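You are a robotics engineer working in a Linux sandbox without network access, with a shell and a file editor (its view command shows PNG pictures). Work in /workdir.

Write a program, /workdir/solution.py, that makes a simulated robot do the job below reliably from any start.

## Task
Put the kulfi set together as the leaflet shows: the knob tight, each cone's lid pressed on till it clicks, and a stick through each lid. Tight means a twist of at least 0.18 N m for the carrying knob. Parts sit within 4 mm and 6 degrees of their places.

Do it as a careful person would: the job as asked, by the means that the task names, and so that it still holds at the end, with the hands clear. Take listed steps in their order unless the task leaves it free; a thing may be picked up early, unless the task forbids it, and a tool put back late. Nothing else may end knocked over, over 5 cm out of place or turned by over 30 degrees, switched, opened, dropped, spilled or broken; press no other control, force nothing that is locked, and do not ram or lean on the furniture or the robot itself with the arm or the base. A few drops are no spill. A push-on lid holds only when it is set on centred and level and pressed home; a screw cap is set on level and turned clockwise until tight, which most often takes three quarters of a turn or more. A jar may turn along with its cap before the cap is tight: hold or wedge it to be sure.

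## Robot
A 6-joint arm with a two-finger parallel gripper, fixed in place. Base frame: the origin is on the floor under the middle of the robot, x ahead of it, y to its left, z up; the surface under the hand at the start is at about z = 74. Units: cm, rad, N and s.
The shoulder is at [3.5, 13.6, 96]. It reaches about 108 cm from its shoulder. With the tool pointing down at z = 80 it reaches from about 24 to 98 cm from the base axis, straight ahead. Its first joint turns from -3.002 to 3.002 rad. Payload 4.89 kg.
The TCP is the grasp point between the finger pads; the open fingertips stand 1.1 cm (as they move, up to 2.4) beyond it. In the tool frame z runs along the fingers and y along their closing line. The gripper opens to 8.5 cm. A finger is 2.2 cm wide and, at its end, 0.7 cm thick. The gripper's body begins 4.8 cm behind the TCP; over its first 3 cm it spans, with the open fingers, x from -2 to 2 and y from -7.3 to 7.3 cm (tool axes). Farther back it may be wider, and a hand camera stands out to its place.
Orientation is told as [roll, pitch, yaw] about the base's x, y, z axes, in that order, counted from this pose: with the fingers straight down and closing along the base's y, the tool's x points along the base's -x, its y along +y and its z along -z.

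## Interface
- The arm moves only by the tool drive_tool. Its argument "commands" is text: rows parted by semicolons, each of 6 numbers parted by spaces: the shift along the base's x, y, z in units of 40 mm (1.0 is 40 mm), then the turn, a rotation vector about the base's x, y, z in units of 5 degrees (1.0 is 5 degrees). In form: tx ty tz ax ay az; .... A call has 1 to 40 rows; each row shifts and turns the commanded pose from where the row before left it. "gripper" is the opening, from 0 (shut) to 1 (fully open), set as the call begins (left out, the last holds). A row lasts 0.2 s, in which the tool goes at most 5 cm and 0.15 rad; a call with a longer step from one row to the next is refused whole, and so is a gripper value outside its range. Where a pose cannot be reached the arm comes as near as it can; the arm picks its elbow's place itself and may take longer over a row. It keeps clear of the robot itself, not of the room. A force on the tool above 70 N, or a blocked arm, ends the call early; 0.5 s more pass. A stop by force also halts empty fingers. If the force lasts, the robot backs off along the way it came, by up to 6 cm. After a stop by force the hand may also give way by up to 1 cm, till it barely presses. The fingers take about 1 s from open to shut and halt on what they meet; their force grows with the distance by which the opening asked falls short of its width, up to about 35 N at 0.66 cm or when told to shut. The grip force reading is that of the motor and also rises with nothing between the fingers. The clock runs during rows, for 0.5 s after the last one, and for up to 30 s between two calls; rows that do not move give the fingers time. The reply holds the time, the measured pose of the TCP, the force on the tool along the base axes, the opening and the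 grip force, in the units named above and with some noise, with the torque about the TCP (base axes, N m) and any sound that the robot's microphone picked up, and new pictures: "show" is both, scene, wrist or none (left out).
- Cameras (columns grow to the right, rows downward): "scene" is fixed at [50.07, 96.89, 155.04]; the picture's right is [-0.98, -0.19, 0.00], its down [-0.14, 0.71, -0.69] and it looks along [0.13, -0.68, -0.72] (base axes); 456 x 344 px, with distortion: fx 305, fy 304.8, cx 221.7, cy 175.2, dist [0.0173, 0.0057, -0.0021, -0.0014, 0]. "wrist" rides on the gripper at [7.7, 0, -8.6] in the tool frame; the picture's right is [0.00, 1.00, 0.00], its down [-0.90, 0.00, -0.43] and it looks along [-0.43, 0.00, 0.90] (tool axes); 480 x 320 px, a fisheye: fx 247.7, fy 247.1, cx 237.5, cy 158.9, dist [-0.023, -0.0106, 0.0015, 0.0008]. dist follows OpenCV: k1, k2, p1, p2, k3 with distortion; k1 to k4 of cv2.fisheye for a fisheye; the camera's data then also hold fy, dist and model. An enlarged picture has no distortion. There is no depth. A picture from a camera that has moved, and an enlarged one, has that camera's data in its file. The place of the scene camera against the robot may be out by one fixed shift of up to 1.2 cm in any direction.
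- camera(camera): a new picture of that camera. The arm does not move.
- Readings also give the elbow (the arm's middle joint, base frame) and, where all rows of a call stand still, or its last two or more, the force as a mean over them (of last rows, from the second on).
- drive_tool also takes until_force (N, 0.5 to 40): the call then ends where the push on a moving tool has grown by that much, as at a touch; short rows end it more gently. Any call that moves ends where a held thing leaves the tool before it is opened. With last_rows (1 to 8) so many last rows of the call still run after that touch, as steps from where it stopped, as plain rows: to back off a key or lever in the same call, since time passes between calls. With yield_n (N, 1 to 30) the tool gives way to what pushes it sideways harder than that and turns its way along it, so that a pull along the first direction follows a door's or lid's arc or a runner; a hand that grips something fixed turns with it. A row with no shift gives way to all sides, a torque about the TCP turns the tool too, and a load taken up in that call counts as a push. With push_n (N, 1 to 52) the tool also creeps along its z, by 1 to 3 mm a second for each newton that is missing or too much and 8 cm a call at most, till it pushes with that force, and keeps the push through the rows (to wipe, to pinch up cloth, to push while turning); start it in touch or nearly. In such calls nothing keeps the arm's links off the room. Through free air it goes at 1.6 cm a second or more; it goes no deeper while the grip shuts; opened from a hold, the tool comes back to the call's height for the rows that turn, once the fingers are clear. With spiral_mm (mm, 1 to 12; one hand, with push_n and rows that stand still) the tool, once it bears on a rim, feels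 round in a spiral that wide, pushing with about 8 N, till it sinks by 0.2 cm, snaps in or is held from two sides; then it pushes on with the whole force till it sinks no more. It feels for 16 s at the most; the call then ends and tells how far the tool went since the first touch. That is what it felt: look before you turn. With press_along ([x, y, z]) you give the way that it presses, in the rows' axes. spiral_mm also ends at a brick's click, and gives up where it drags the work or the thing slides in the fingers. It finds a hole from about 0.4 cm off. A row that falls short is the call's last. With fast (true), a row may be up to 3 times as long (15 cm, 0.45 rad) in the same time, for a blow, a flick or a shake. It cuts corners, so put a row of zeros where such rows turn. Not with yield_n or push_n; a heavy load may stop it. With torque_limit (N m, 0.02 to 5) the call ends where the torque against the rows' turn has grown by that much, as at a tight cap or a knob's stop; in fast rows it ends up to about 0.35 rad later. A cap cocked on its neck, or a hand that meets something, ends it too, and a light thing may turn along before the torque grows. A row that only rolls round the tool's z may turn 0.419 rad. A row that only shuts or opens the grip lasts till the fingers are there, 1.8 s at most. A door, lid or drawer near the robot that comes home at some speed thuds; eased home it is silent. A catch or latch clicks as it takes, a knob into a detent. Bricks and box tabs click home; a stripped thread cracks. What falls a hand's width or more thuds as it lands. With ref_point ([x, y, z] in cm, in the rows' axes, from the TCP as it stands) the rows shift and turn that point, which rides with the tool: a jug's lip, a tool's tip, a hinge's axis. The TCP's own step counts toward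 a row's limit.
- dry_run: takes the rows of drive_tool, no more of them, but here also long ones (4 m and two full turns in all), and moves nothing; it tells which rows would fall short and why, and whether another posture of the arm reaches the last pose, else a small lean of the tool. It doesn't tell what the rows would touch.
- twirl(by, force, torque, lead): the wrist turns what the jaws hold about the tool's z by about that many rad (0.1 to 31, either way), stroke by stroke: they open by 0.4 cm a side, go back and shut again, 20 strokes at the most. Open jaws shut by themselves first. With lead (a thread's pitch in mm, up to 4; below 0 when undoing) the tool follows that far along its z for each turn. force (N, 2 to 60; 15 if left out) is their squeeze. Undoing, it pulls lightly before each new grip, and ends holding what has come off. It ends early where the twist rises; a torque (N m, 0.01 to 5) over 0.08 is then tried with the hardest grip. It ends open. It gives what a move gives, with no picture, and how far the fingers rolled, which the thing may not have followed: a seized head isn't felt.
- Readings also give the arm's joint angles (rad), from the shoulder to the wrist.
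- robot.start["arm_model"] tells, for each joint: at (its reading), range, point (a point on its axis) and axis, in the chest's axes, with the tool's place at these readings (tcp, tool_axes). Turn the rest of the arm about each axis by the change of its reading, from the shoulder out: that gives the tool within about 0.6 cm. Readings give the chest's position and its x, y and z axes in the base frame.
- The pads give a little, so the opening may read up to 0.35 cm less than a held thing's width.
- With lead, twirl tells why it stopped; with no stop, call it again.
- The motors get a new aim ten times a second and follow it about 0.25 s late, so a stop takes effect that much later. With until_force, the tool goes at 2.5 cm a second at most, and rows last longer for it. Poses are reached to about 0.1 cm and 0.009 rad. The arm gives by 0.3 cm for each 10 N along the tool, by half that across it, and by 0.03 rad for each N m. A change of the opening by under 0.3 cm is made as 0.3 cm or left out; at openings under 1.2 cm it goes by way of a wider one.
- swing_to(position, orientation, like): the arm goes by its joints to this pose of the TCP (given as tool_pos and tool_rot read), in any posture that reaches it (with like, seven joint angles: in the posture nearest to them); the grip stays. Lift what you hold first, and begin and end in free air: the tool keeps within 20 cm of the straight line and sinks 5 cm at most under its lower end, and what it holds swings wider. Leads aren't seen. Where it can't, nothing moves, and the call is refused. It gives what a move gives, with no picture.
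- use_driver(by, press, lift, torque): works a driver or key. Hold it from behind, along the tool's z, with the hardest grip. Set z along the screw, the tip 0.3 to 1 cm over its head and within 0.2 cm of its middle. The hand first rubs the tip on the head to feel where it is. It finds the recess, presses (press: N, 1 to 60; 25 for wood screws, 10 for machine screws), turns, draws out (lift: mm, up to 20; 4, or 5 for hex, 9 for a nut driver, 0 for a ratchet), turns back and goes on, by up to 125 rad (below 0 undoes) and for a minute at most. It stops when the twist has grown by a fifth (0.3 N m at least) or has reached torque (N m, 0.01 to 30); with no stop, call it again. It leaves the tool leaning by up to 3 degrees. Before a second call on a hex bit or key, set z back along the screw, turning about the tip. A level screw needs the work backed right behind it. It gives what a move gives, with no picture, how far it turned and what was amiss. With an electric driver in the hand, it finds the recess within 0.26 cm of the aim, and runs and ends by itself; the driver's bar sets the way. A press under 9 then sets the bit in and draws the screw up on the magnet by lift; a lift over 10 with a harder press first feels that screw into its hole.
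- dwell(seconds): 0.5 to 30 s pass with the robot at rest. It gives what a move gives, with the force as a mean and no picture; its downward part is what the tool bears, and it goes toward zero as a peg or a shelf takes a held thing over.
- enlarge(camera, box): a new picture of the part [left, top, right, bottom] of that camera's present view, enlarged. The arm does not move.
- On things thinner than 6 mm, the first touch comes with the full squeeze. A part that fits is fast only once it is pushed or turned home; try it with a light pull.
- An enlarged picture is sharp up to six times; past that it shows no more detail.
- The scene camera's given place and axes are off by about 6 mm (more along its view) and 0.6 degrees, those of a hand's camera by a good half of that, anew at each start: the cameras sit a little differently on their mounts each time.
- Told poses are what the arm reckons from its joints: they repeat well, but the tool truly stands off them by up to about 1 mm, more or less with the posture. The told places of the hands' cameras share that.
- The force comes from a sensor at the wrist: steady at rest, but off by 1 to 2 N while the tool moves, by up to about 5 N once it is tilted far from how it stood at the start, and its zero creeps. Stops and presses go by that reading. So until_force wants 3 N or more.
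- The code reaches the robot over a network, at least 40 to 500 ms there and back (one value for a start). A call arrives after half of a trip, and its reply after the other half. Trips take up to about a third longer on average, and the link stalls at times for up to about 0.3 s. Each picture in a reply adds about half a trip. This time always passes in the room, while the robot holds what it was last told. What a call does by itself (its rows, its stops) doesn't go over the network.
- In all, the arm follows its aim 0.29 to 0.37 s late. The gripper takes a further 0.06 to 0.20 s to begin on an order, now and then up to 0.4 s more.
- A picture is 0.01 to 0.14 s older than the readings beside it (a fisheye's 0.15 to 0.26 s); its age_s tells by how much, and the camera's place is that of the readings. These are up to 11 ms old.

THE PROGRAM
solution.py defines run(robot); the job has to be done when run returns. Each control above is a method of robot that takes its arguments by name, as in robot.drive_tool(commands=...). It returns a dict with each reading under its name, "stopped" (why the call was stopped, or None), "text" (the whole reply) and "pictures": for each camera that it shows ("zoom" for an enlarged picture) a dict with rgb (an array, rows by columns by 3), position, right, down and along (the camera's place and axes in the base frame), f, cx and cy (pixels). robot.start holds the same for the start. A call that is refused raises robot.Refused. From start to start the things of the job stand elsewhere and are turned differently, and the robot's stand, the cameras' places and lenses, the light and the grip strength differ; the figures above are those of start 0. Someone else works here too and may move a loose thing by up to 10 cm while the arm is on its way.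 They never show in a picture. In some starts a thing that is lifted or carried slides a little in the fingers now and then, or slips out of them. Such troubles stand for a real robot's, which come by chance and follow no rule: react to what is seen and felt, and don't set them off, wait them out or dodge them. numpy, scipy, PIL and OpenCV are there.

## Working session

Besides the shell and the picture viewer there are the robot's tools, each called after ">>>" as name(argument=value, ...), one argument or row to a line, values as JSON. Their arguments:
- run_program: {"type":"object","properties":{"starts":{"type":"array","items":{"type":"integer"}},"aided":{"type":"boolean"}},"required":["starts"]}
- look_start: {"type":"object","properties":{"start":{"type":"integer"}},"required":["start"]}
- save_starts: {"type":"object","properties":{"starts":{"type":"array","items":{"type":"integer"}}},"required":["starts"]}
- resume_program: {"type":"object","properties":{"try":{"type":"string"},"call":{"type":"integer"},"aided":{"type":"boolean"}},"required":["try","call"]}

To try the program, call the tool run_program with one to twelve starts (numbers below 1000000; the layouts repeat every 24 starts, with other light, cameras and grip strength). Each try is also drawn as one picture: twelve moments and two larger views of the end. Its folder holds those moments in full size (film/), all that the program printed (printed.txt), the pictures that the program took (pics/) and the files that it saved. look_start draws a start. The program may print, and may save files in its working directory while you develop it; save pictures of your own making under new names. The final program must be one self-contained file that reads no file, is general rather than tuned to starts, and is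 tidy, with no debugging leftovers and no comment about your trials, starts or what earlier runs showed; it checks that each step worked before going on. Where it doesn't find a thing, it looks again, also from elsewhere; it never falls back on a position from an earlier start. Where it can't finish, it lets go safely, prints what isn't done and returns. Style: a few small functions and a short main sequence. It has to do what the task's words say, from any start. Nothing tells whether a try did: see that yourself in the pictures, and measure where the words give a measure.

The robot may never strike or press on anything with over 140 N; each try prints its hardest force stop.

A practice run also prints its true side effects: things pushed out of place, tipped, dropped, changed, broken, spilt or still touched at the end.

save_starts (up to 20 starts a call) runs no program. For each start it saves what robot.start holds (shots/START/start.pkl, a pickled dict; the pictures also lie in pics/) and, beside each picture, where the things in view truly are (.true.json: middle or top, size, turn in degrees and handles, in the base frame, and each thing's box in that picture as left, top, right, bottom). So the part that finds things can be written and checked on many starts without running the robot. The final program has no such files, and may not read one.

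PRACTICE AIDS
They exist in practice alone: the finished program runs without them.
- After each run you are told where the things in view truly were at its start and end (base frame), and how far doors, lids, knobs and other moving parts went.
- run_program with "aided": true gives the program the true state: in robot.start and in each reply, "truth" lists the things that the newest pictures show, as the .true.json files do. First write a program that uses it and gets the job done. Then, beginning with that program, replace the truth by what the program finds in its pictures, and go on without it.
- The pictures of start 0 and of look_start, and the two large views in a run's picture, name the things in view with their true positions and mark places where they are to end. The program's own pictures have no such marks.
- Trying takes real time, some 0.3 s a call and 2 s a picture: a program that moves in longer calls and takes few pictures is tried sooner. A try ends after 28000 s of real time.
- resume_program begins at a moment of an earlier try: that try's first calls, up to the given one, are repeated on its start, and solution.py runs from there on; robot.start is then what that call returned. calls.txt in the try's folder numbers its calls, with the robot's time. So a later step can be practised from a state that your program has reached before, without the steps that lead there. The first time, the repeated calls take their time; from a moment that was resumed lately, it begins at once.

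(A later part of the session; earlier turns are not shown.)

```bash
cd /workdir && wc -l src/*.py && cat src/a_arm.py src/b_parts.py
```

```text
  154 src/a_arm.py
   79 src/b_parts.py
  164 src/c_eye.py
   80 src/d_find.py
   75 src/e_plan.py
  318 src/f_job.py
  870 total
"""Puts the kulfi set together: rack, knob, six cones, six lids, six sticks. Units: cm, rad, N."""
from dataclasses import dataclass, replace
from itertools import product

import cv2
import numpy as np
from numpy.linalg import inv, norm
from scipy import ndimage
from scipy.spatial.transform import Rotation

TABLE = 74.0
DOWN = np.diag([-1.0, 1.0, -1.0, 1.0])  # the tool's axes with the fingers straight down


class Trouble(Exception):
    """A step did not work."""


# ---------------------------------------------------------------- poses, as 4 x 4 matrices

def shift(x=0.0, y=0.0, z=0.0):
    pose = np.eye(4)
    pose[:3, 3] = x, y, z
    return pose


def turn(x=0.0, y=0.0, z=0.0):
    pose = np.eye(4)
    pose[:3, :3] = cv2.Rodrigues(np.array([x, y, z], float))[0]
    return pose


def nudge(six):
    return shift(*six[:3]) @ turn(*six[3:])


def gap(start, end):
    """The shift and the rotation vector, in base axes, from one pose to another."""
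    return np.r_[end[:3, 3] - start[:3, 3], Rotation.from_matrix(end[:3, :3] @ start[:3, :3].T).as_rotvec()]


def moved(pose, points):
    return np.asarray(points, float) @ pose[:3, :3].T + pose[:3, 3]


def apart(one, other):
    return norm(one[:2, 3] - other[:2, 3])


def upright(pose):
    return pose[2, 2] > 0.97


def heading(pose):
    return np.arctan2(pose[1, 0] - pose[0, 1], pose[0, 0] + pose[1, 1])


# ---------------------------------------------------------------- the arm

AXIS, SHOULDER, REACH = 6.0, 96.0, 80.9      # first joint's x, shoulder's z, usable length of both long links
SIDE, WRIST, HAND = 13.3, 10.0, 24.2         # the wrist's offsets, out to the TCP


def posture(tool):
    """Pan, the forearm's end (outward, up) and the three wrist angles that give a tool pose."""
    x, y, z = moved(tool, (0, 0, -HAND)) - (AXIS, 0, 0)
    out = np.sqrt(max(x * x + y * y - SIDE ** 2, 0))
    pan = np.arctan2(y, x) - np.arctan2(SIDE, out)
    pitch, side, spin = Rotation.from_matrix((turn(z=-pan) @ tool @ DOWN)[:3, :3]).as_euler('YXZ')
    return np.array([pan, out - WRIST * np.cos(pitch), z + WRIST * np.sin(pitch), pitch, side, spin])


def tool_pose(pan, out, up, pitch, side, spin):
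    return (shift(AXIS) @ turn(z=pan) @ shift(out, SIDE, up) @ turn(y=pitch) @ shift(WRIST)
            @ turn(x=side) @ turn(z=spin) @ shift(z=-HAND) @ DOWN)


def reachable(tool):
    _, out, up, pitch, side, spin = posture(tool)
    return out > 12 and np.hypot(out, up - SHOULDER) < REACH and max(abs(pitch), abs(side)) < 1.3 and abs(spin) < 2.9


def raised(tool, height):
    """The pose lifted to a height, and drawn in as far as the arm's reach needs."""
    joints = posture(shift(z=max(height - tool[2, 3], 0)) @ tool)
    joints[1] = min(joints[1], np.sqrt(REACH ** 2 - (joints[2] - SHOULDER) ** 2))
    return tool_pose(*joints)


def fingertip(width):
    """How far the fingertips stand beyond the TCP."""
    return np.interp(width, (0, 2.8, 4.3, 6, 8.5), (2.42, 2.38, 2.21, 1.92, 1.1))


class Arm:
    """Moves the hand and keeps the last readings."""

    def __init__(self, robot):
        self.robot, self.sounds = robot, ''
        self.read(robot.start)
        self.aim = self.tool

    def read(self, reply):
        self.reply, self.width, self.force = reply, reply['width'], np.array(reply['ft_force'])
        self.sounds += str(reply.get('heard') or '')
        self.tool = shift(*reply['tool_pos']) @ DOWN
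        self.tool[:3, :3] = Rotation.from_euler('xyz', reply['tool_rot']).as_matrix() @ DOWN[:3, :3]

    def drive(self, path, rest=2, **options):
        """Runs through close poses, then rests for some rows. Tells whether it was stopped."""
        path = [self.aim, *path]
        rows = [gap(a, b) / np.repeat((4, np.radians(5)), 3) for a, b in zip(path, path[1:])] + [np.zeros(6)] * rest
        for first in range(0, len(rows), 40):
            text = ';'.join(' '.join(f'{value:.5f}' for value in row) for row in rows[first:first + 40])
            self.read(self.robot.drive_tool(commands=text, **options))
            if self.reply['stopped']:
                self.aim = self.tool
                return True
        self.aim = path[-1]
        if norm(self.force) < 4:  # unloaded, the measured pose shows where the commanded one lies
            error = gap(self.aim, self.tool) / 3
            self.aim = shift(*error[:3]) @ self.aim @ turn(*self.aim[:3, :3].T @ error[3:])
        return False

    def path(self, goals, step):
        poses = [self.aim]
        for goal in goals:
            start, end = posture(poses[-1]), posture(goal)
            swing = abs(end - start)[[0, 3, 4, 5]]
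            length = max(norm(gap(poses[-1], goal)[:3]), swing @ (85, 26, 24, 0) + norm((end - start)[1:3]))
            count = int(max(length / step, swing.sum() / 0.14)) + 1
            poses += [tool_pose(*joints) for joints in np.linspace(start, end, count + 1)[1:]]
        return poses[1:]

    def move(self, *goals, step=3.5):
        if self.drive(self.path(goals, step)):
            raise Trouble(self.reply['stopped'])

    def travel(self, goal, height):
        """Goes up to a height, across, and down to the goal."""
        self.move(raised(self.aim, height), raised(goal, height), goal)

    def feel(self, goal, force=4.0, step=0.3):
        """Goes toward the goal until something is touched. Tells whether it was."""
        return self.drive(self.path([goal], step), until_force=force)

    def spiral(self):
        """Feels round for the hole with a light push downward. Tells whether it was found."""
        self.drive([], rest=1, push_n=8, spiral_mm=5, press_along=[0, 0, -1])
        self.aim = self.tool
        return 'it sank' in str(self.reply['stopped'])

    def grip(self, width):
        self.drive([], rest=4, gripper=min(width / 8.5, 1))


# ---------------------------------------------------------------- the parts, each with its foot at z = 0

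def ring(radius, z, x=0.0, y=0.0):
    angles = np.linspace(0, 2 * np.pi, 32, endpoint=False)
    return np.c_[x + radius * np.cos(angles), y + radius * np.sin(angles), np.full(32, z)]


def plate(length, width, corner, z):
    return np.vstack([ring(corner, z, i * (length / 2 - corner), j * (width / 2 - corner))
                      for i, j in product((-1, 1), (-1, 1))])


# How well a pixel fits a material, from log(green / red), log(green / blue) and log(green),
# each counted from the table top's own, which takes out the light and the camera's colour cast.
MATERIALS = {
    'table': lambda a, b, light: np.minimum(1.7 - abs(b + 0.4 * a + 0.02) / 0.08, 2.2 - abs(a + 0.05) / 0.14),
    'steel': lambda a, b, light: 1.1 - np.hypot(a - 0.48, b + 0.12) / 0.45,
    'dark': lambda a, b, light: np.minimum(1.4 - np.hypot(a - 0.5, b + 0.14) / 0.25, 2 - light / 0.35),
    'shade': lambda a, b, light: 0.7 - light / 1.5,
    'teal': lambda a, b, light: (a - 0.35) / 0.75,
    'orange': lambda a, b, light: np.minimum((b + 0.4 * a) / np.clip(0.7 - 0.6 * light, 0.25, 0.7),
                                             (0.2 + 0.45 * np.maximum(light, 0) - a) / 0.15),
    'wood': lambda a, b, light: np.minimum(2 - abs(b + 0.4 * a - 0.25) / 0.11, 2.2 - abs(a - 0.2) / 0.1),
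    'bamboo': lambda a, b, light: 1.25 - np.hypot(a - 0.3, b - 0.36) / 0.31,
}


@dataclass(frozen=True, eq=False)
class Kind:
    name: str
    material: str         # what lies inside its outlines
    outlines: list        # corner points of convex bodies: the first is solid, the others are holes in it
    bulk: list            # upright cylinders that enclose it: x, y, top, radius
    turns: int = 24       # in how many directions it is the same
    grip: float = 0.0     # the height on its axis where it is gripped
    pad: float = 0.0      # how far beyond the TCP that point is to lie
    floor: float = 0.15   # the height that the fingertips stay above
    width: float = 0.0    # how wide it is there
    opening: float = 0.0  # how far the fingers open for it


HOLES = [(0, -4.4), (0, 4.4), (-6.2, -4.4), (6.2, -4.4), (-6.2, 4.4), (6.2, 4.4)]
SOCKETS = list(product((-4, 0, 4), (-2, 2)))

BASE = Kind('base', 'steel', [plate(21.0, 17.0, 2.0, 1.0)],
            [(x, y, 1.0, 5.5) for x, y in HOLES] + [(0, 0, 10.3, 1.0)], turns=2)
BLOCK = Kind('block', 'wood', [np.r_[plate(12, 6.4, 0.6, 0), plate(12, 6.4, 0.6, 3)]],
             [(x, 0, 3.0, 4.0) for x in (-3.5, 0, 3.5)], turns=2)
RACK = Kind('rack', 'teal', [np.r_[plate(19.66, 15.64, 2.0, 3.9), plate(19.66, 15.64, 2.0, 4.2)]]
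            + [ring(1.85, 4.05, x, y) for x, y in HOLES], [(x, y, 4.2, 4.6) for x, y in HOLES] + [(0, 0, 7.9, 1.3)],
            turns=2, grip=6.6, pad=0.8, width=2.25, opening=5.5)
KNOB = Kind('knob', 'steel', [np.r_[ring(1.53, 0.72), ring(1.53, 2.75), ring(1.3, 3.0)]], [(0, 0, 3.0, 1.6)],
            grip=2.1, pad=1.2, width=3.0, opening=5.0)
CONE = Kind('cone', 'shade', [ring(2.05, 8.2)], [(0, 0, 7.9, 2.2)], grip=8.0, pad=0.0, width=4.2, opening=6.0)
LID = Kind('lid', 'orange', [np.r_[ring(2.5, 0), ring(2.5, 0.95), ring(2.35, 1.1)]],
           [(0, 0, 1.1, 2.6), (0, 0, 2.0, 0.7)], grip=1.6, pad=2.0, floor=1.2, width=1.4, opening=3.0)
STICK = Kind('stick', 'bamboo', [np.r_[ring(0.1, 0), ring(0.2, 0.15), ring(0.2, 14)]], [(0, 0, 14, 0.5)],
             grip=12.7, pad=0.5, width=0.4, opening=2.2)
CONE_SIDE = replace(CONE, material='steel', outlines=[np.r_[ring(1.2, 0), ring(2.0, 8.2)]])
STICK_IN_BLOCK = replace(STICK, outlines=[np.r_[ring(0.2, 2.5), ring(0.2, 14)]])
CONE_LYING = shift(-4.1, 0, 1.35) @ turn(y=np.radians(84.4))

# Where each part's foot belongs, from the foot of the base.
SEATS = {RACK: [shift(z=1.0)], KNOB: [shift(z=8.9)], CONE: [shift(x, y, 1.0) for x, y in HOLES],
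         LID: [shift(x, y, 8.4) for x, y in HOLES], STICK: [shift(x, y, 1.4) for x, y in HOLES]}


@dataclass(eq=False)
class Thing:
    kind: Kind
    pose: np.ndarray

    def cylinders(self):
        """Upright cylinders that enclose it as it stands or lies: x, y, top, radius."""
        lean = norm(self.pose[:2, 2])
        return [(*moved(self.pose, (x, y, z)) + (0, 0, radius * lean), radius) for x, y, top, radius in self.kind.bulk
                for z in ([top] if upright(self.pose) else np.linspace(0, top, 9))]
```

```bash
cd /workdir && cat src/c_eye.py src/d_find.py
```

```text
# ---------------------------------------------------------------- measuring in the wrist camera's pictures

def camera_pose(picture):
    pose = shift(*picture['position'])
    pose[:3, :3] = Rotation.from_matrix(np.c_[picture['right'], picture['down'], picture['along']]).as_matrix()
    return pose


def pixels(picture, points):
    """Where points, given in the camera's axes, lie in its picture."""
    x, y, z = np.moveaxis(points, -1, 0)
    scale = 1 / np.maximum(z, 1e-3)
    if picture.get('model') == 'fisheye':
        off = np.hypot(x, y) + 1e-9
        angle = np.arctan2(off, z)
        scale = angle * np.polyval([*picture['dist'][::-1], 1], angle ** 2) / off
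    return picture['cx'] + picture['f'] * scale * x, picture['cy'] + picture.get('fy', picture['f']) * scale * y


def silhouette(corners):
    """Points on a convex body's outline, closer where it bends, with the outward normals, in the camera's axes."""
    loop = corners[cv2.convexHull((corners[:, :2] / corners[:, 2:]).astype(np.float32), returnPoints=False)[:, 0]]
    sides = np.roll(loop, -1, 0) - loop
    ends = np.r_[0, np.cumsum(norm(sides, axis=1) ** 0.7)]
    along = np.interp(np.linspace(0, ends[-1], int(ends[-1] * 2) + 24, endpoint=False), ends, range(len(ends)))
    side = along.astype(int)
    points = loop[side] + sides[side] * (along - side)[:, None]
    normals = np.cross(sides[side], points)
    return points, normals / norm(normals, axis=1, keepdims=True)


class View:
    """One picture of the wrist camera."""

    def __init__(self, eye, picture):
        self.eye, self.picture, self.maps = eye, picture, {}
        self.tool, self.width, self.told = eye.arm.tool, eye.arm.width, camera_pose(picture)

    @property
    def camera(self):
        return self.told @ self.eye.mount

    def likeness(self, material, points):
        """How much like a material the picture is, from 0 to 1, at points in the camera's axes."""
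        if material not in self.maps:
            rgb = cv2.GaussianBlur(self.picture['rgb'].astype(np.float32), (0, 0), 0.7)
            red, green, blue = np.moveaxis(np.log((rgb + 8) / (self.eye.table_colour + 8)), -1, 0)
            self.maps[material] = np.clip(MATERIALS[material](green - red, green - blue, green), 0, 1)
        return ndimage.map_coordinates(self.maps[material], pixels(self.picture, points)[::-1], order=1, mode='nearest')

    def shows(self, points):
        """Which points, in the camera's axes, are in the picture and not behind the fingers."""
        column, row = pixels(self.picture, points)
        rows, columns = self.picture['rgb'].shape[:2]
        inside = (column > 2) & (column < columns - 3) & (row > 2) & (row < rows - 3)
        inside &= points[..., 2] > 0.55 * norm(points, axis=-1)
        mount = inv(self.tool) @ self.camera
        (x, y, z), (x0, _, z0) = np.moveaxis(moved(mount, points), -1, 0), mount[:3, 3]
        share = np.minimum((fingertip(self.width) + 0.15 - z0) / np.maximum(z - z0, 1e-3), 1)
        x, y = x0 + share * (x - x0), share * y
        return inside & ~((x < 1.3) & ((abs(y) > self.width / 2 - 0.1) | (x < -5)))

    def edges(self, kind, pose, span):
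        """Points of a part's outline, the normals of the planes in which edges are seen near them, and their strength."""
        found = []
        for index, corners in enumerate(kind.outlines):
            points, normals = silhouette(moved(inv(self.camera) @ pose, corners))
            pixel = np.median(norm(points, axis=1)) / self.picture['f']
            offsets = np.linspace(-1, 1, 41) * max(span, 3 * pixel)
            spacing = offsets[1] - offsets[0]
            profile = self.likeness(kind.material, points[:, None] + offsets[:, None] * normals[:, None])
            blur = max(pixel, spacing, 0.02) / spacing
            fall = ndimage.gaussian_filter1d(profile, blur, order=1, mode='nearest') * blur * (3 if index else -3)
            best = np.clip((fall * np.exp(-(offsets / offsets[0]) ** 2)).argmax(1), 1, 39)
            before, strength, after = (fall[np.arange(len(best)), best + k] for k in (-1, 0, 1))
            offset = offsets[best] + spacing * np.clip((after - before) / (4 * strength - 2 * (before + after) + 1e-9), -1, 1)
            planes = normals - points * (offset / (points ** 2).sum(1))[:, None]
            found.append(np.c_[points, planes, strength, np.full(len(best), pixel)][self.shows(points)])
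        found = np.vstack(found)
        return found[:, :3], found[:, 3:6], found[:, 6], found[:, 7]


def fit(views, kind, guess, slack, mount_slack=(0,) * 6, spans=(0.9, 0.6, 0.3, 0.15, 0.12)):
    """Fits a part's outlines to the pictures. Gives its pose and the share of the outlines that was found.

    The slacks tell how far the part (about its grip point) and the camera's mount may be out in shift
    and turn. A last unknown takes up the blur, which makes all edges seem a little wider.
    """
    eye, frame = views[0].eye, shift(*moved(guess, (0, 0, kind.grip)))
    mount, slack, change, pose = eye.mount, np.r_[slack, mount_slack, 0.015], np.zeros(13), guess
    for span in spans:
        rows, misses, clear, near = [], [], [], []
        for view in views:
            points, planes, strength, pixel = view.edges(kind, pose, span)
            to_frame = inv(frame @ nudge((change * slack)[:6])) @ view.camera
            facing = planes @ to_frame[:3, :3].T
            rows.append(np.c_[facing, np.cross(moved(to_frame, points), facing),
                              -planes, -np.cross(points, planes), np.ones(len(points))])
            misses.append((planes * points).sum(1) + change[12] * slack[12])
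            clear.append(strength > 0.12)
            near.append(np.maximum(1.2 * pixel, 0.09))
        rows, misses, clear, near = (np.concatenate(each) for each in (rows, misses, clear, near))
        rows, rest, start = rows * slack, misses, change
        for scale in np.geomspace(span, span / 3, 6):
            weighted = rows.T * clear / (1 + (rest / scale) ** 2) ** 2 / scale ** 2
            change = np.linalg.solve(weighted @ rows + np.eye(13), weighted @ (rows @ start - misses))
            rest = misses + rows @ (change - start)
        pose = frame @ nudge((change * slack)[:6]) @ inv(frame) @ guess
        eye.mount = mount @ nudge((change * slack)[6:12])
    return pose, (clear & (abs(rest) < near)).sum() / max(len(rest), 20)


FLAT = (1, 1, 0, 0, 0, 0.1)                 # the slack of a thing that rests at a known height
LEANING = (0.3, 0.3, 0, 0.04, 0.04, 0)      # of one that may also lean
FREE = (0.5, 0.5, 0.4, 0.1, 0.1, 0.05)      # of one that may also stand high


class Eye:
    """The wrist camera."""

    def __init__(self, arm):
        self.arm, self.mount, self.table_colour = arm, np.eye(4), None
        self.lens = arm.robot.start['pictures']['wrist']
        self.on_tool = inv(arm.tool) @ camera_pose(self.lens)

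    def wide(self):
        return View(self, self.arm.robot.camera(camera='wrist')['pictures']['wrist'])

    def zoom(self, kind, pose):
        """An enlarged picture of the place where a part is expected."""
        points = moved(inv(self.arm.tool @ self.on_tool) @ pose, kind.outlines[0])
        corners = np.c_[pixels(self.lens, points)]
        margin = 1.5 * self.lens['f'] / norm(points, axis=1).min()
        size = self.lens['rgb'].shape[1::-1]
        box = np.clip([corners.min(0) - margin, corners.max(0) + margin], 0, size).astype(int)
        if min(box[1] - box[0]) < 20:
            raise Trouble(f'the {kind.name} is out of sight')
        return View(self, self.arm.robot.enlarge(camera='wrist', box=box.ravel().tolist())['pictures']['zoom'])

    def measure(self, kind, guess, *slacks, least=0.3):
        """Looks closely at a part and gives its pose. A later slack counts only where it fits clearly better."""
        view = self.zoom(kind, guess)
        fits = [(*fit([view], kind, guess, slack, spans=spans), 0.08 * rank) for rank, slack in enumerate(slacks)
                for spans in ((0.6, 0.3, 0.2, 0.12), (2.0, 1.3, 0.8, 0.5, 0.3, 0.2, 0.12))]
        pose, share, _ = max(fits, key=lambda result: result[1] - result[2])
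        if share < least:
            raise Trouble(f'the {kind.name} is not where it was expected')
        return pose

    def calibrate(self, kind, pose):
        """Looks at a large part from all round to learn how the camera sits on the hand. Gives the part's pose."""
        x, y = pose[:2, 3]
        views, mount = [], self.mount
        for spin, height, side in ((0, 30, -9), (0, 30, 9), (1.6, 22, 0), (0, 18, 0), (-1.6, 22, 0), (-2.5, 28, 0)):
            goal = shift(x, y, TABLE) @ turn(z=np.arctan2(y, x - AXIS) + spin) @ shift(1, side) @ DOWN
            self.arm.travel(raised(goal, TABLE + height), TABLE + 18)
            views.append(self.zoom(kind, pose))
        pose, share = fit(views, kind, pose, FLAT, mount_slack=(0.5,) * 3 + (0.01,) * 3, spans=(1.5, 1, 0.6, 0.3, 0.15, 0.12))
        if share < 0.7:
            self.mount = mount
            raise Trouble(f'the pictures of the {kind.name} do not agree')
        return pose


# ---------------------------------------------------------------- finding things on the table

CELL = 0.4
GRID = np.stack(np.meshgrid(np.arange(20, 120, CELL), np.arange(-48, 100, CELL), [0.0], indexing='ij'), -1)[:, :, 0]
# Where the table is looked over from: distance, bearing and outward lean of the hand.
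LOOKOUTS = [(36, -0.35, 0), (36, 0.3, 0), (40, 0.95, 0), (60, 0.8, 0), (60, 0.28, 0), (60, -0.25, 0),
            (80, -0.25, 0.17), (80, 0.1, 0.17), (80, 0.45, 0.17), (80, 0.8, 0.17)]


def overhead(views, material, height):
    """A map of the table: how much like a material the pictures are at a height above it."""
    total, weights = 0, 1e-12
    for view in views:
        points = moved(inv(view.camera), GRID + (0, 0, TABLE + height))
        weight = view.shows(points) / norm(points, axis=-1) ** 4
        total, weights = total + weight * view.likeness(material, points), weights + weight
    return (total / weights).astype(np.float32)


def spots(chart, outline, yaws, allowed, least):
    """The poses on the table, best first, at which a map is filled inside an outline and empty around it."""
    radius = norm(outline[:, :2], axis=1).max()
    half = int((radius + 2.4) / CELL)
    scores = []
    for yaw in yaws:
        inside = np.zeros((2 * half + 1,) * 2, np.uint8)
        corners = np.int32(16 * (moved(turn(z=yaw), outline)[:, 1::-1] / CELL + half))
        cv2.fillConvexPoly(inside, cv2.convexHull(corners), 1, shift=4)
        around = ndimage.binary_dilation(inside, iterations=4) & ~ndimage.binary_dilation(inside)
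        scores.append(cv2.filter2D(chart, -1, inside / inside.sum() - 2 * around / around.sum()))
    score, best = np.max(scores, 0) * allowed, np.argmax(scores, 0)
    while score.max() > least:
        cell = np.unravel_index(score.argmax(), score.shape)
        yield shift(*GRID[cell][:2], TABLE) @ turn(z=yaws[best[cell]])
        score[norm(GRID - GRID[cell], axis=-1) < radius + 2] = 0


def covered(things, margin):
    """The cells of the map that lie under some things."""
    cells = np.zeros(GRID.shape[:2], bool)
    for x, y, _, radius in (cylinder for thing in things for cylinder in thing.cylinders()):
        cells |= np.hypot(GRID[..., 0] - x, GRID[..., 1] - y) < radius + margin
    return cells


class Survey:
    """Pictures of the whole table and what they show."""

    def __init__(self, views):
        self.views = views
        self.bare = overhead(views, 'table', 0)
        labels, _ = ndimage.label(ndimage.binary_opening(self.bare > 0.25, iterations=3))
        largest = labels == np.bincount(labels[labels > 0]).argmax()
        self.top = ndimage.binary_fill_holes(ndimage.binary_closing(largest, iterations=8))
        hull = cv2.convexHull(cv2.findNonZero(np.uint8(largest)))
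        self.extent = cv2.fillConvexPoly(np.zeros(largest.shape, np.uint8), hull, 1) > 0

    def walls(self, things):
        """Cylinders that stand for the leaflet and the walls: whatever ends the table top is taken to rise steeply."""
        off = ~(self.top | covered(things, 2.0)) & (GRID[..., 0] > 45)
        near = (off & (ndimage.distance_transform_edt(off) * CELL < 16))[::6, ::6]
        tops = TABLE + 2.0 * CELL * np.cumsum(off, 0)
        return np.c_[GRID[::6, ::6][near, :2], tops[::6, ::6][near], np.ones(near.sum())]

    def find(self, kind, material, height, count, others=(), rest=np.eye(4), least=0.38):
        """The parts of one kind that rest in one way on the table, away from some other things."""
        yaws = np.arange(0, 2 * np.pi, 0.13)[:49 if not upright(rest) else 25 if kind.turns == 2 else 1]
        allowed = ~covered(others, 0.5) & (self.extent if kind.turns == 2 else self.top)
        found = spots(overhead(self.views, material, height), moved(rest, kind.outlines[0]), yaws, allowed, least)
        look = replace(kind, material=material)
        return [fit(self.views, look, pose @ rest, FLAT)[0] for _, pose in zip(range(count), found)]

    def free_spot(self, things):
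        """A bare place within easy reach that has room all round and lies near the first of some things."""
        room = CELL * ndimage.distance_transform_edt((self.bare > 0.6) & ~covered(things, 1.0))
        room *= abs(np.hypot(GRID[..., 0] - AXIS, GRID[..., 1]) - 58) < 22
        merit = np.minimum(room, 13) - 0.04 * norm(GRID - things[0].pose[:3, 3] * (1, 1, 0), axis=-1)
        return shift(*GRID[np.unravel_index(merit.argmax(), merit.shape)][:2], TABLE)
```

```bash
cd /workdir && cat src/e_plan.py src/f_job.py; cat dbg.py
```

```text
# ---------------------------------------------------------------- choosing how to hold a part

LEANS = np.radians([0, 8, -8, 16, -16, 24, -24, 32, -32, 40, -40, 48, -48, 56, -56])
HOVER = 7.0


def hand_balls(tool, width):
    """Balls that enclose the fingers, the hand, its camera and the wrist: x, y, z, radius."""
    tip, half = fingertip(width), width / 2
    balls = [(x, side * (half + 0.35), tip - 0.4, 0.4) for x in (-0.75, 0, 0.75) for side in (-1, 1)]
    balls += [(x, side * (half + 0.7), tip - back, 0.75) for x in (-0.45, 0.45) for side in (-1, 1) for back in (1.3, 2.4, 3.5)]
    balls += [(0, side * (half + 1.2), z, 2.0) for side in (-1, 1) for z in (-3.8, -6.3)]
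    balls += [(0, 0, -7, 2.8), (0, 0, -11, 4.2), (0, 0, -15, 4.4), (0, 0, -20, 4.6), (0, 0, -HAND, 6.0),
              (8.4, 0, -10, 2.6), (5.5, 0, -13, 2.0), (-5, 0, -10.5, 2.8)]
    balls = np.array(balls)
    pan, out, up = posture(tool)[:3]
    wrist = moved(shift(AXIS) @ turn(z=pan), [(out, side, up) for side in (-1, 6, SIDE)])
    return np.r_[np.c_[moved(tool, balls[:, :3]), balls[:, 3]], np.c_[wrist, (6.2,) * 3]]


def clearance(tool, width, cylinders):
    """How far the hand stays from some upright cylinders and, but for the fingers, from the table."""
    balls = hand_balls(tool, width)
    beside = norm(balls[:, None, :2] - cylinders[:, :2], axis=2) - cylinders[:, 3]
    above = balls[:, None, 2] - cylinders[:, 2]
    gaps = np.hypot(np.maximum(beside, 0), np.maximum(above, 0)).min(1, initial=99)
    return (np.minimum(gaps, balls[:, 2] - TABLE + 9 * (balls[:, 3] < 1)) - balls[:, 3]).min()


def best_of(tools, width, cylinders):
    """The merit and the pose of the best hand pose. What clears upright cylinders can also be left straight up."""
    best = -np.inf, None
    for tool in tools:
        if reachable(tool) and reachable(shift(z=HOVER) @ tool):
            room = clearance(tool, width, cylinders)
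            merit = min(room, 1.5) - 0.1 * abs(posture(tool)[5])
            if room > 0.25 and merit > best[0]:
                best = merit, tool
    return best


def alike(kind, pose):
    """All poses in which a part is the same as in this one."""
    return [pose @ turn(z=2 * np.pi * k / kind.turns) for k in range(kind.turns)]


def grasps(thing, lean):
    """Hand poses that close level on a part's axis and lean from it by an angle."""
    kind = thing.kind
    floor = TABLE + (kind.floor if upright(thing.pose) else 0.08)
    for pose in alike(replace(kind, turns=max(kind.turns, 4)), thing.pose):
        tool = pose @ shift(z=kind.grip) @ turn(y=-lean) @ DOWN @ shift(z=-kind.pad)
        lowest = moved(tool, [(x, 0, fingertip(kind.width)) for x in (-1.1, 1.1)])[:, 2].min()
        if abs(tool[2, 1]) < 0.1 and tool[2, 2] < -0.3:
            yield shift(z=max(floor - lowest, 0)) @ tool


def setting_down(kind, held, goal, cylinders):
    """The merit and the best pose of the hand when a held part is at its goal."""
    return best_of([pose @ inv(held) for pose in alike(kind, goal)], kind.opening, cylinders)


def choose_grasp(thing, goal, cylinders, leans):
    """The hand pose for taking a part that also lets it be put at its goal, or None."""
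    best = -np.inf, None
    for lean in leans:
        if best[0] > 3 - 3 * abs(lean):
            break
        merit, tool = best_of(grasps(thing, lean), thing.kind.opening, cylinders)
        if tool is not None:
            merit += setting_down(thing.kind, inv(tool) @ thing.pose, goal, cylinders)[0] - 3 * abs(lean)
            best = max(best, (merit, tool), key=lambda option: option[0])
    return best[1]


# ---------------------------------------------------------------- the steps that the parts have in common

CLEAR = TABLE + 17.0  # a level above everything that stands on the table


def stood_up(pose, foot):
    """The upright pose with its foot at a height and the same place and heading."""
    return shift(*moved(pose, (0, 0, 1.5))[:2], foot) @ turn(z=heading(pose))


class Job:
    """What is where, and how a part is found, taken and set down."""

    def __init__(self, robot):
        self.arm = Arm(robot)
        self.eye = Eye(self.arm)
        self.base = self.survey = self.walls = None
        self.loose = []                   # the things on the table
        self.fitted = []                  # the kind and the seat of each part that is in its place
        self.kind = self.held = None      # the part in the hand and its pose in the tool's axes

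    def assembly(self):
        return [Thing(BASE, self.base)] + [Thing(kind, self.base @ seat) for kind, seat in self.fitted]

    def missing(self, kind):
        return len(SEATS[kind]) - sum(other is kind for other, _ in self.fitted) - (self.kind is kind)

    def obstacles(self, but=None):
        things = [thing for thing in self.assembly() + self.loose if thing is not but]
        return np.r_[[cylinder for thing in things for cylinder in thing.cylinders()], self.walls]

    def free_spot(self):
        return self.survey.free_spot(self.assembly() + self.loose)

    def travel(self, goal):
        """Takes the hand to a pose, keeping it and its load above everything on the way."""
        hang = 3.0 if self.kind is None else max(norm(self.held[:3, 3]) + 2.0 * (self.kind is RACK), 3.0)
        self.arm.travel(goal, CLEAR + hang)

    def look_around(self):
        """Looks over the whole table and finds the base and, with an empty hand, every loose part."""
        views = []
        if self.kind is None:
            self.arm.move(raised(self.arm.aim, CLEAR + 3))
            self.arm.grip(8.5)
        for distance, bearing, lean in LOOKOUTS:
            self.travel(shift(AXIS) @ turn(z=bearing) @ shift(distance, 0, TABLE + 34) @ turn(y=-lean) @ DOWN)
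            views.append(self.eye.wide())
        if self.eye.table_colour is None:
            self.eye.table_colour = np.median([view.picture['rgb'][40:190, 120:360] for view in views[:6]], (0, 1, 2))
        self.survey = Survey(views)
        self.find_base()
        if self.kind is None:
            self.find_parts()
        self.walls = self.survey.walls(self.assembly() + self.loose)

    def find_base(self):
        if self.fitted:
            found = [shift(z=-1) @ pose for pose in self.survey.find(RACK, 'teal', 5.0, 1, rest=shift(z=1), least=0.2)]
        else:
            found = self.survey.find(BASE, 'steel', 1.0, 1)
        if not found:
            raise Trouble('the base is not to be seen')
        if self.base is None:
            self.base = self.eye.calibrate(BASE, found[0])
        else:
            self.base = min(alike(BASE, found[0]), key=lambda pose: norm(gap(self.base, pose)[3:]))

    def find_parts(self):
        self.loose = []

        def find(kind, material, height, look=None, **how):
            count = (self.missing(kind) if kind in SEATS else 1) - sum(thing.kind is kind for thing in self.loose)
            if count > 0:
                poses = self.survey.find(look or kind, material, height, count, self.assembly() + self.loose, **how)
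                self.loose += [Thing(kind, pose) for pose in poses]

        find(RACK, 'teal', 4.0)
        find(LID, 'orange', 1.0, least=0.3)
        blocks = [(block, [fit(self.survey.views, STICK_IN_BLOCK, block @ shift(x, y, 0.5), LEANING) for x, y in SOCKETS])
                  for block in self.survey.find(BLOCK, 'wood', 2.5, 3, self.assembly() + self.loose, least=0.15)]
        if blocks:
            block, fits = max(blocks, key=lambda each: sum(share for _, share in each[1] if share > 0.3))
            fits = sorted(fits, key=lambda result: -result[1])[:self.missing(STICK)]
            self.loose += [Thing(BLOCK, block)] + [Thing(STICK, stood_up(pose, TABLE + 0.5)) for pose, share in fits if share > 0.3]
        find(CONE, 'dark', 8.2)
        find(KNOB, 'dark', 1.8)
        find(CONE, 'steel', 2.3, look=CONE_SIDE, rest=CONE_LYING)

    def measure(self, thing):
        """The pose of a loose part, from close by."""
        if thing.kind is STICK and upright(thing.pose):
            return stood_up(self.eye.measure(STICK_IN_BLOCK, thing.pose, LEANING, least=0.6), thing.pose[2, 3])
        look = CONE_SIDE if thing.kind is CONE and not upright(thing.pose) else thing.kind
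        return self.eye.measure(look, thing.pose, FLAT, least=0.45)

    def pick(self, thing, tool):
        """Takes a part with a hand pose, after looking from above and again just before the fingers close."""
        arm, kind = self.arm, thing.kind
        offset = inv(thing.pose) @ tool
        arm.move(raised(arm.aim, CLEAR + 3))
        arm.grip(kind.opening)
        self.travel(shift(z=HOVER) @ tool)
        thing.pose = self.measure(thing)
        tool = thing.pose @ offset
        arm.move(shift(z=HOVER - 1) @ tool)
        if arm.feel(tool, force=6.0, step=0.5):
            raise Trouble(f'the hand met something on its way to the {kind.name}')
        pose = self.measure(thing)
        if apart(pose @ offset, tool) > 0.6:
            raise Trouble(f'the {kind.name} has moved')
        arm.grip(0)
        self.loose.remove(thing)
        self.kind, self.held = kind, inv(arm.tool) @ pose
        if not kind.width * 0.5 < arm.width < kind.width + 0.5:
            self.let_go()
            raise Trouble(f'the fingers did not close on the {kind.name}')
        arm.move(shift(z=4) @ tool, step=1.5)

    def check_hold(self):
        if self.kind and self.arm.width < self.kind.width * 0.5:
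            name, self.kind = self.kind.name, None
            raise Trouble(f'the {name} slipped out of the fingers')

    def let_go(self):
        kind, self.kind = self.kind, None
        self.arm.grip(min(self.arm.width + 1.2, kind.opening))

    def fetch(self, kind, goal):
        """Takes the nearest part of a kind. One that cannot go straight to its goal is first set down in a free place."""
        for thing in sorted((thing for thing in self.loose if thing.kind is kind),
                            key=lambda thing: (not upright(thing.pose), apart(thing.pose, shift(AXIS)))):
            cylinders = self.obstacles(but=thing)
            leans = LEANS if not upright(thing.pose) else LEANS[LEANS > -0.3]
            tool = choose_grasp(thing, goal, cylinders, leans[:1] if kind is KNOB else leans)
            if tool is not None:
                return self.pick(thing, tool)
            tool = choose_grasp(thing, self.free_spot(), cylinders, leans) if kind is not STICK else None
            if tool is not None:
                self.pick(thing, tool)
                self.put_down()
                return self.fetch(kind, goal)
        raise Trouble(f'no {kind.name} is in sight and in reach')

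    def carry(self, goal, height):
        """Brings the held part to a height above a goal."""
        tool = setting_down(self.kind, self.held, goal, self.obstacles())[1]
        if tool is None:
            raise Trouble(f'there is no room to put the {self.kind.name}')
        self.travel(shift(z=height) @ tool)
        self.check_hold()

    def inspect(self):
        """Sees how the held part lies in the fingers."""
        slack = LEANING if self.kind is STICK else FLAT
        self.held = inv(self.arm.tool) @ self.eye.measure(self.kind, self.arm.tool @ self.held, slack, FREE)

    def lower(self, goal, free):
        """Sets the held part straight down on its goal, by touch from a height on. Gives how far above it it stopped."""
        arm, pose = self.arm, self.arm.tool @ self.held
        if self.kind.turns == 2:
            goal = min(alike(self.kind, goal), key=lambda other: norm(gap(pose, other)[3:]))
        else:
            goal = shift(*goal[:3, 3]) @ turn(z=heading(pose))
        tool = goal @ inv(self.held)
        arm.move(shift(z=max(arm.tool[2, 3] - tool[2, 3], free + 1.5)) @ tool, shift(z=free + 0.5) @ tool, step=2.0)
        arm.aim = arm.tool  # so that the next move takes out what the arm fell short
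        arm.move(shift(z=free) @ tool)
        touched = arm.feel(shift(z=-1.0) @ tool)
        self.check_hold()
        if not touched:
            raise Trouble(f'the {self.kind.name} met nothing')
        return arm.tool[2, 3] - tool[2, 3]

    def put_down(self):
        """Stands the held part on the table in a free place."""
        spot = self.free_spot()
        self.carry(spot, 4.0)
        self.inspect()
        self.lower(spot, 2.0)
        self.loose.append(Thing(self.kind, stood_up(self.arm.tool @ self.held, TABLE)))
        self.let_go()

    def check_base(self):
        """Finds the base anew by the rack on it."""
        self.base = shift(z=-1) @ self.eye.measure(RACK, shift(z=1) @ self.base, FLAT)

    def confirm(self, kind, seat):
        """Draws the hand back and checks that a part is in its place."""
        goal = self.base @ seat
        self.arm.move(shift(z=HOVER) @ self.arm.aim)
        pose = self.eye.measure(kind, goal, FLAT, FREE)
        if norm(gap(goal, pose)[:3]) > 0.45 or pose[2, 2] < np.cos(0.09):
            raise Trouble(f'the {kind.name} is not in its place')
        self.fitted.append((kind, seat))

    def recover(self, again):
        """Backs off after a trouble. A part still in the hand gets a second try before all is looked at anew."""
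        self.arm.drive([], rest=3)
        if self.kind and self.arm.width < self.kind.width * 0.5:
            self.kind = None
        if self.kind and not again:
            return
        if self.kind and self.kind is not STICK:
            self.put_down()
        self.look_around()


# ---------------------------------------------------------------- the leaflet's steps

def seat_rack(job, seat):
    goal = job.base @ seat
    job.carry(goal, 11.5)
    job.inspect()
    if job.lower(goal, 7.0) > 1.8:
        job.arm.spiral()
    if (job.arm.tool @ job.held)[2, 3] > goal[2, 3] + 1.8:
        raise Trouble('the rack did not go down the post')
    job.let_go()
    job.confirm(RACK, seat)
    job.base = inv(seat) @ job.eye.calibrate(RACK, goal)  # its matt edges show the camera's place more exactly


def screw_knob(job, seat):
    arm = job.arm
    job.carry(job.base @ seat, 6.0)
    job.inspect()
    job.check_base()
    height = job.lower(job.base @ seat, 2.8)
    if height < 0.3 or height > 1.0 and not arm.spiral():
        raise Trouble('the knob did not go onto the thread')
    job.kind = None
    for _ in range(5):
        arm.read(arm.robot.twirl(by=31, lead=1.25, torque=0.27))
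        arm.aim = arm.tool
        if 'rose to the torque' in arm.reply['text']:
            return job.confirm(KNOB, seat)
    raise Trouble('the knob does not get tight')


def stand_cone(job, seat):
    job.carry(job.base @ seat, 9.5)
    job.inspect()
    job.check_base()
    if job.lower(job.base @ seat, 5.5) > 1.5:
        raise Trouble('the cone did not go into its hole')
    job.let_go()
    job.confirm(CONE, seat)


def press_lid(job, seat):
    arm = job.arm
    job.carry(job.base @ seat, 13.0)
    job.inspect()
    goal = job.eye.measure(CONE, job.base @ seat @ shift(z=-7.4), FLAT) @ shift(z=7.4)
    arm.sounds = ''
    if job.lower(goal, 2.0) > 0.62 and not arm.spiral():
        raise Trouble('the lid did not go onto its cone')
    job.kind = None
    arm.grip(2.3)
    presses = [pose @ shift(z=1.1 + fingertip(2.3)) @ DOWN for pose in alike(LID, goal)]
    press = max(presses, key=lambda tool: tool[:3, 0] @ arm.tool[:3, 0])
    arm.move(shift(z=1.2) @ arm.aim, shift(z=1.4) @ press, step=1.0)
    arm.feel(shift(z=-0.3) @ press)
    if arm.tool[2, 3] > press[2, 3] + 0.55:
        arm.move(shift(z=0.2) @ arm.aim)
        arm.grip(0)
        job.kind = LID
        raise Trouble('the lid sits askew')
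    unloaded = arm.force[2]
    while 'snap' not in arm.sounds:
        if arm.force[2] - unloaded > 55 or arm.aim[2, 3] < press[2, 3] - 3.5:
            raise Trouble('the lid did not click')
        arm.drive(arm.path([shift(z=-0.25) @ arm.aim], 0.13))
    job.confirm(LID, seat)


def push_stick(job, seat):
    job.carry(job.free_spot(), 15.0)
    job.inspect()
    job.carry(job.base @ seat, 13.0)
    goal = job.eye.measure(LID, job.base @ seat @ shift(z=7.0), FLAT) @ shift(z=-7.0)
    sight = np.r_[job.arm.tool[:2, 0], 0] / norm(job.arm.tool[:2, 0])
    for offset in (0, 0.5, -0.5, 1.0, -1.0):  # the camera is least sure along its line of sight
        if job.lower(shift(*offset * sight) @ goal, 10.5) < 3.0:
            job.let_go()
            job.arm.move(shift(z=HOVER) @ job.arm.aim)
            return job.fitted.append((STICK, seat))
        job.arm.move(shift(z=2.0) @ job.arm.aim)
    raise Trouble('the stick did not go through its lid')


def install(job, kind, seat, finish):
    """Fetches a part and fits it. After a trouble it tries again."""
    for attempt in range(4):
        try:
            if attempt or job.survey is None:
                job.recover(again=attempt % 2 == 0)
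            if job.kind is None:
                job.fetch(kind, job.base @ seat)
            return finish(job, seat)
        except Trouble as trouble:
            print(f'{kind.name}: {trouble}')
    raise Trouble(f'a {kind.name} could not be fitted')


def run(robot):
    job = Job(robot)
    try:
        for kind, finish in ((RACK, seat_rack), (KNOB, screw_knob), (CONE, stand_cone), (LID, press_lid), (STICK, push_stick)):
            for seat in SEATS[kind]:
                install(job, kind, seat, finish)
        print('The kulfi set is put together.')
    except Trouble as trouble:
        print(f'Not done: {trouble}.')
    job.arm.move(raised(job.arm.aim, TABLE + 34))


# ================================================================ dev logging
import pickle, time as _time, traceback, builtins
_LOG = []; _EV = []; _J = {}; _CALLS = []
np.set_printoptions(precision=2, suppress=True, linewidth=200)
def _f(a, n=2): return ','.join(f'{x:.{n}f}' for x in np.ravel(a))
def _ev(*a):
    _EV.append(f"[{_J.get('n', 0)} t{_J['job'].arm.reply['time_s'] if 'job' in _J else 0:.0f}] " + ' '.join(str(x) for x in a))
class _Robot:
    def __init__(s, r): s._r = r; s.start = r.start; s.Refused = r.Refused
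    def __getattr__(s, k):
        f = getattr(s._r, k)
        def g(**a):
            _J['n'] = _J.get('n', 0) + 1
            r = f(**a)
            if 'tool_pos' in r: _CALLS.append((_J['n'], k, {x: y for x, y in a.items() if x != 'commands'}, {x: r.get(x) for x in ('time_s', 'tool_pos', 'tool_rot', 'ft_force', 'width', 'stopped', 'heard')}))
            if k == 'twirl': _ev('twirl', _f(r['tool_pos']), _f(r['torque']), r['text'].split('\n')[-1][:70])
            elif k == 'drive_tool' and (r['stopped'] or r.get('heard')):
                why = r['stopped'] or ''
                _ev('touch' if 'as was asked' in why else 'SPIRAL' if 'spiral_mm' in a else 'STOP' if why else 'sound', _f(r['tool_pos']), _f(r['ft_force'], 0), r['width'], r.get('heard') or '', '' if 'as was asked' in why else why[11:90],
                    *[l[-24:] for l in r['text'].split('\n') if 'first touch' in l])
            return r
        return g
_fit = fit
def fit(*a, **k):
    r = _fit(*a, **k); _J.setdefault('fits', []).append(r); _J['view'] = a[0][0]; return r
_measure = Eye.measure
def _m(self, kind, guess, *slacks, **k):
    _J['fits'] = []
    try: return _measure(self, kind, guess, *slacks, **k)
    finally:
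        if _J['fits']:
            fits = _J['fits']; best = int(np.argmax([s - 0.08 * (i // 2) for i, (_, s) in enumerate(fits)]))
            pose, share = fits[best]; v = _J['view']; piv = shift(z=kind.grip if kind is not STICK else 0)
            g = gap(inv(v.tool) @ guess @ piv, inv(v.tool) @ pose @ piv); tag = traceback.extract_stack()[-2].name
            _ev(f'#{len(_LOG)} {tag} {kind.name} q={share:.2f}' + ('F' if best > 1 else ''), _f(pose[:3, 3]), 'd', _f(g[:3]), _f(np.degrees(g[3:]), 0))
            p = dict(v.picture); p['rgb'] = cv2.imencode('.jpg', p['rgb'], [1, 96, cv2.IMWRITE_JPEG_SAMPLING_FACTOR, cv2.IMWRITE_JPEG_SAMPLING_FACTOR_444])[1]
            _LOG.append(dict(pic=p, tool=v.tool, width=v.width, kind=kind.name, material=kind.material, guess=guess, pose=pose, share=share, slacks=slacks, fits=fits, mount=self.mount, table=self.table_colour, tag=tag, call=_J['n'], best=best))
Eye.measure = _m
_look = Job.look_around
def _l(self):
    try: _look(self)
    finally:
        if self.survey is not None:
            _J.setdefault('surveys', []).append(dict(views=[dict(pic=v.picture, tool=v.tool, width=v.width) for v in self.survey.views], mount=self.eye.mount, table=self.eye.table_colour, base=self.base, fitted=[(k.name, s) for k, s in self.fitted]))
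            _ev('SURVEY', ' '.join(f"{t.kind.name[0]}{'' if upright(t.pose) else '*'}({t.pose[0, 3]:.0f},{t.pose[1, 3]:.0f})" for t in self.loose))
Job.look_around = _l
_pick = Job.pick
def _p(self, thing, tool):
    _ev('pick', thing.kind.name, _f(thing.pose[:3, 3], 1), 'tilt', round(float(np.degrees(np.arccos(-tool[2, 2].clip(-1, 1))))), 'spin', posture(tool)[5].round(1), 'room', round(clearance(tool, thing.kind.opening, self.obstacles(thing)), 1))
    _pick(self, thing, tool); _ev('width', self.arm.width)
Job.pick = _p
_lower = Job.lower
def _lo(self, goal, *a, **k):
    r = _lower(self, goal, *a, **k); _ev('lowered', self.kind.name, f'{r:.2f}', 'off', _f((self.arm.tool @ self.held)[:2, 3] - goal[:2, 3])); return r
Job.lower = _lo
_cal = Eye.calibrate
def _c(self, kind, pose):
    _J['fits'] = []; m = self.mount
    try: return _cal(self, kind, pose)
    finally:
        if _J['fits']: g = gap(m, self.mount); _ev('CAL', kind.name, f"q={_J['fits'][-1][1]:.2f}", _f(_J['fits'][-1][0][:2, 3]), 'mount', _f(g[:3]), _f(np.degrees(g[3:])))
Eye.calibrate = _c
_init = Job.__init__
def _i(self, robot): _init(self, robot); _J['job'] = self
Job.__init__ = _i
def print(*a): _ev('PRINT', *a); builtins.print(*[str(x)[:70] for x in a])
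_run = run
def run(robot):
    t0 = _time.time()
    try: _run(_Robot(robot))
    except Exception: _ev(traceback.format_exc()); builtins.print(traceback.format_exc()[-300:])
    finally:
        _ev('real', round(_time.time() - t0)); open('events.txt', 'w').write('\n'.join(_EV) + '\n')
        pickle.dump(dict(log=_LOG, surveys=_J.get('surveys'), calls=_CALLS), open('log.pkl', 'wb'))
```

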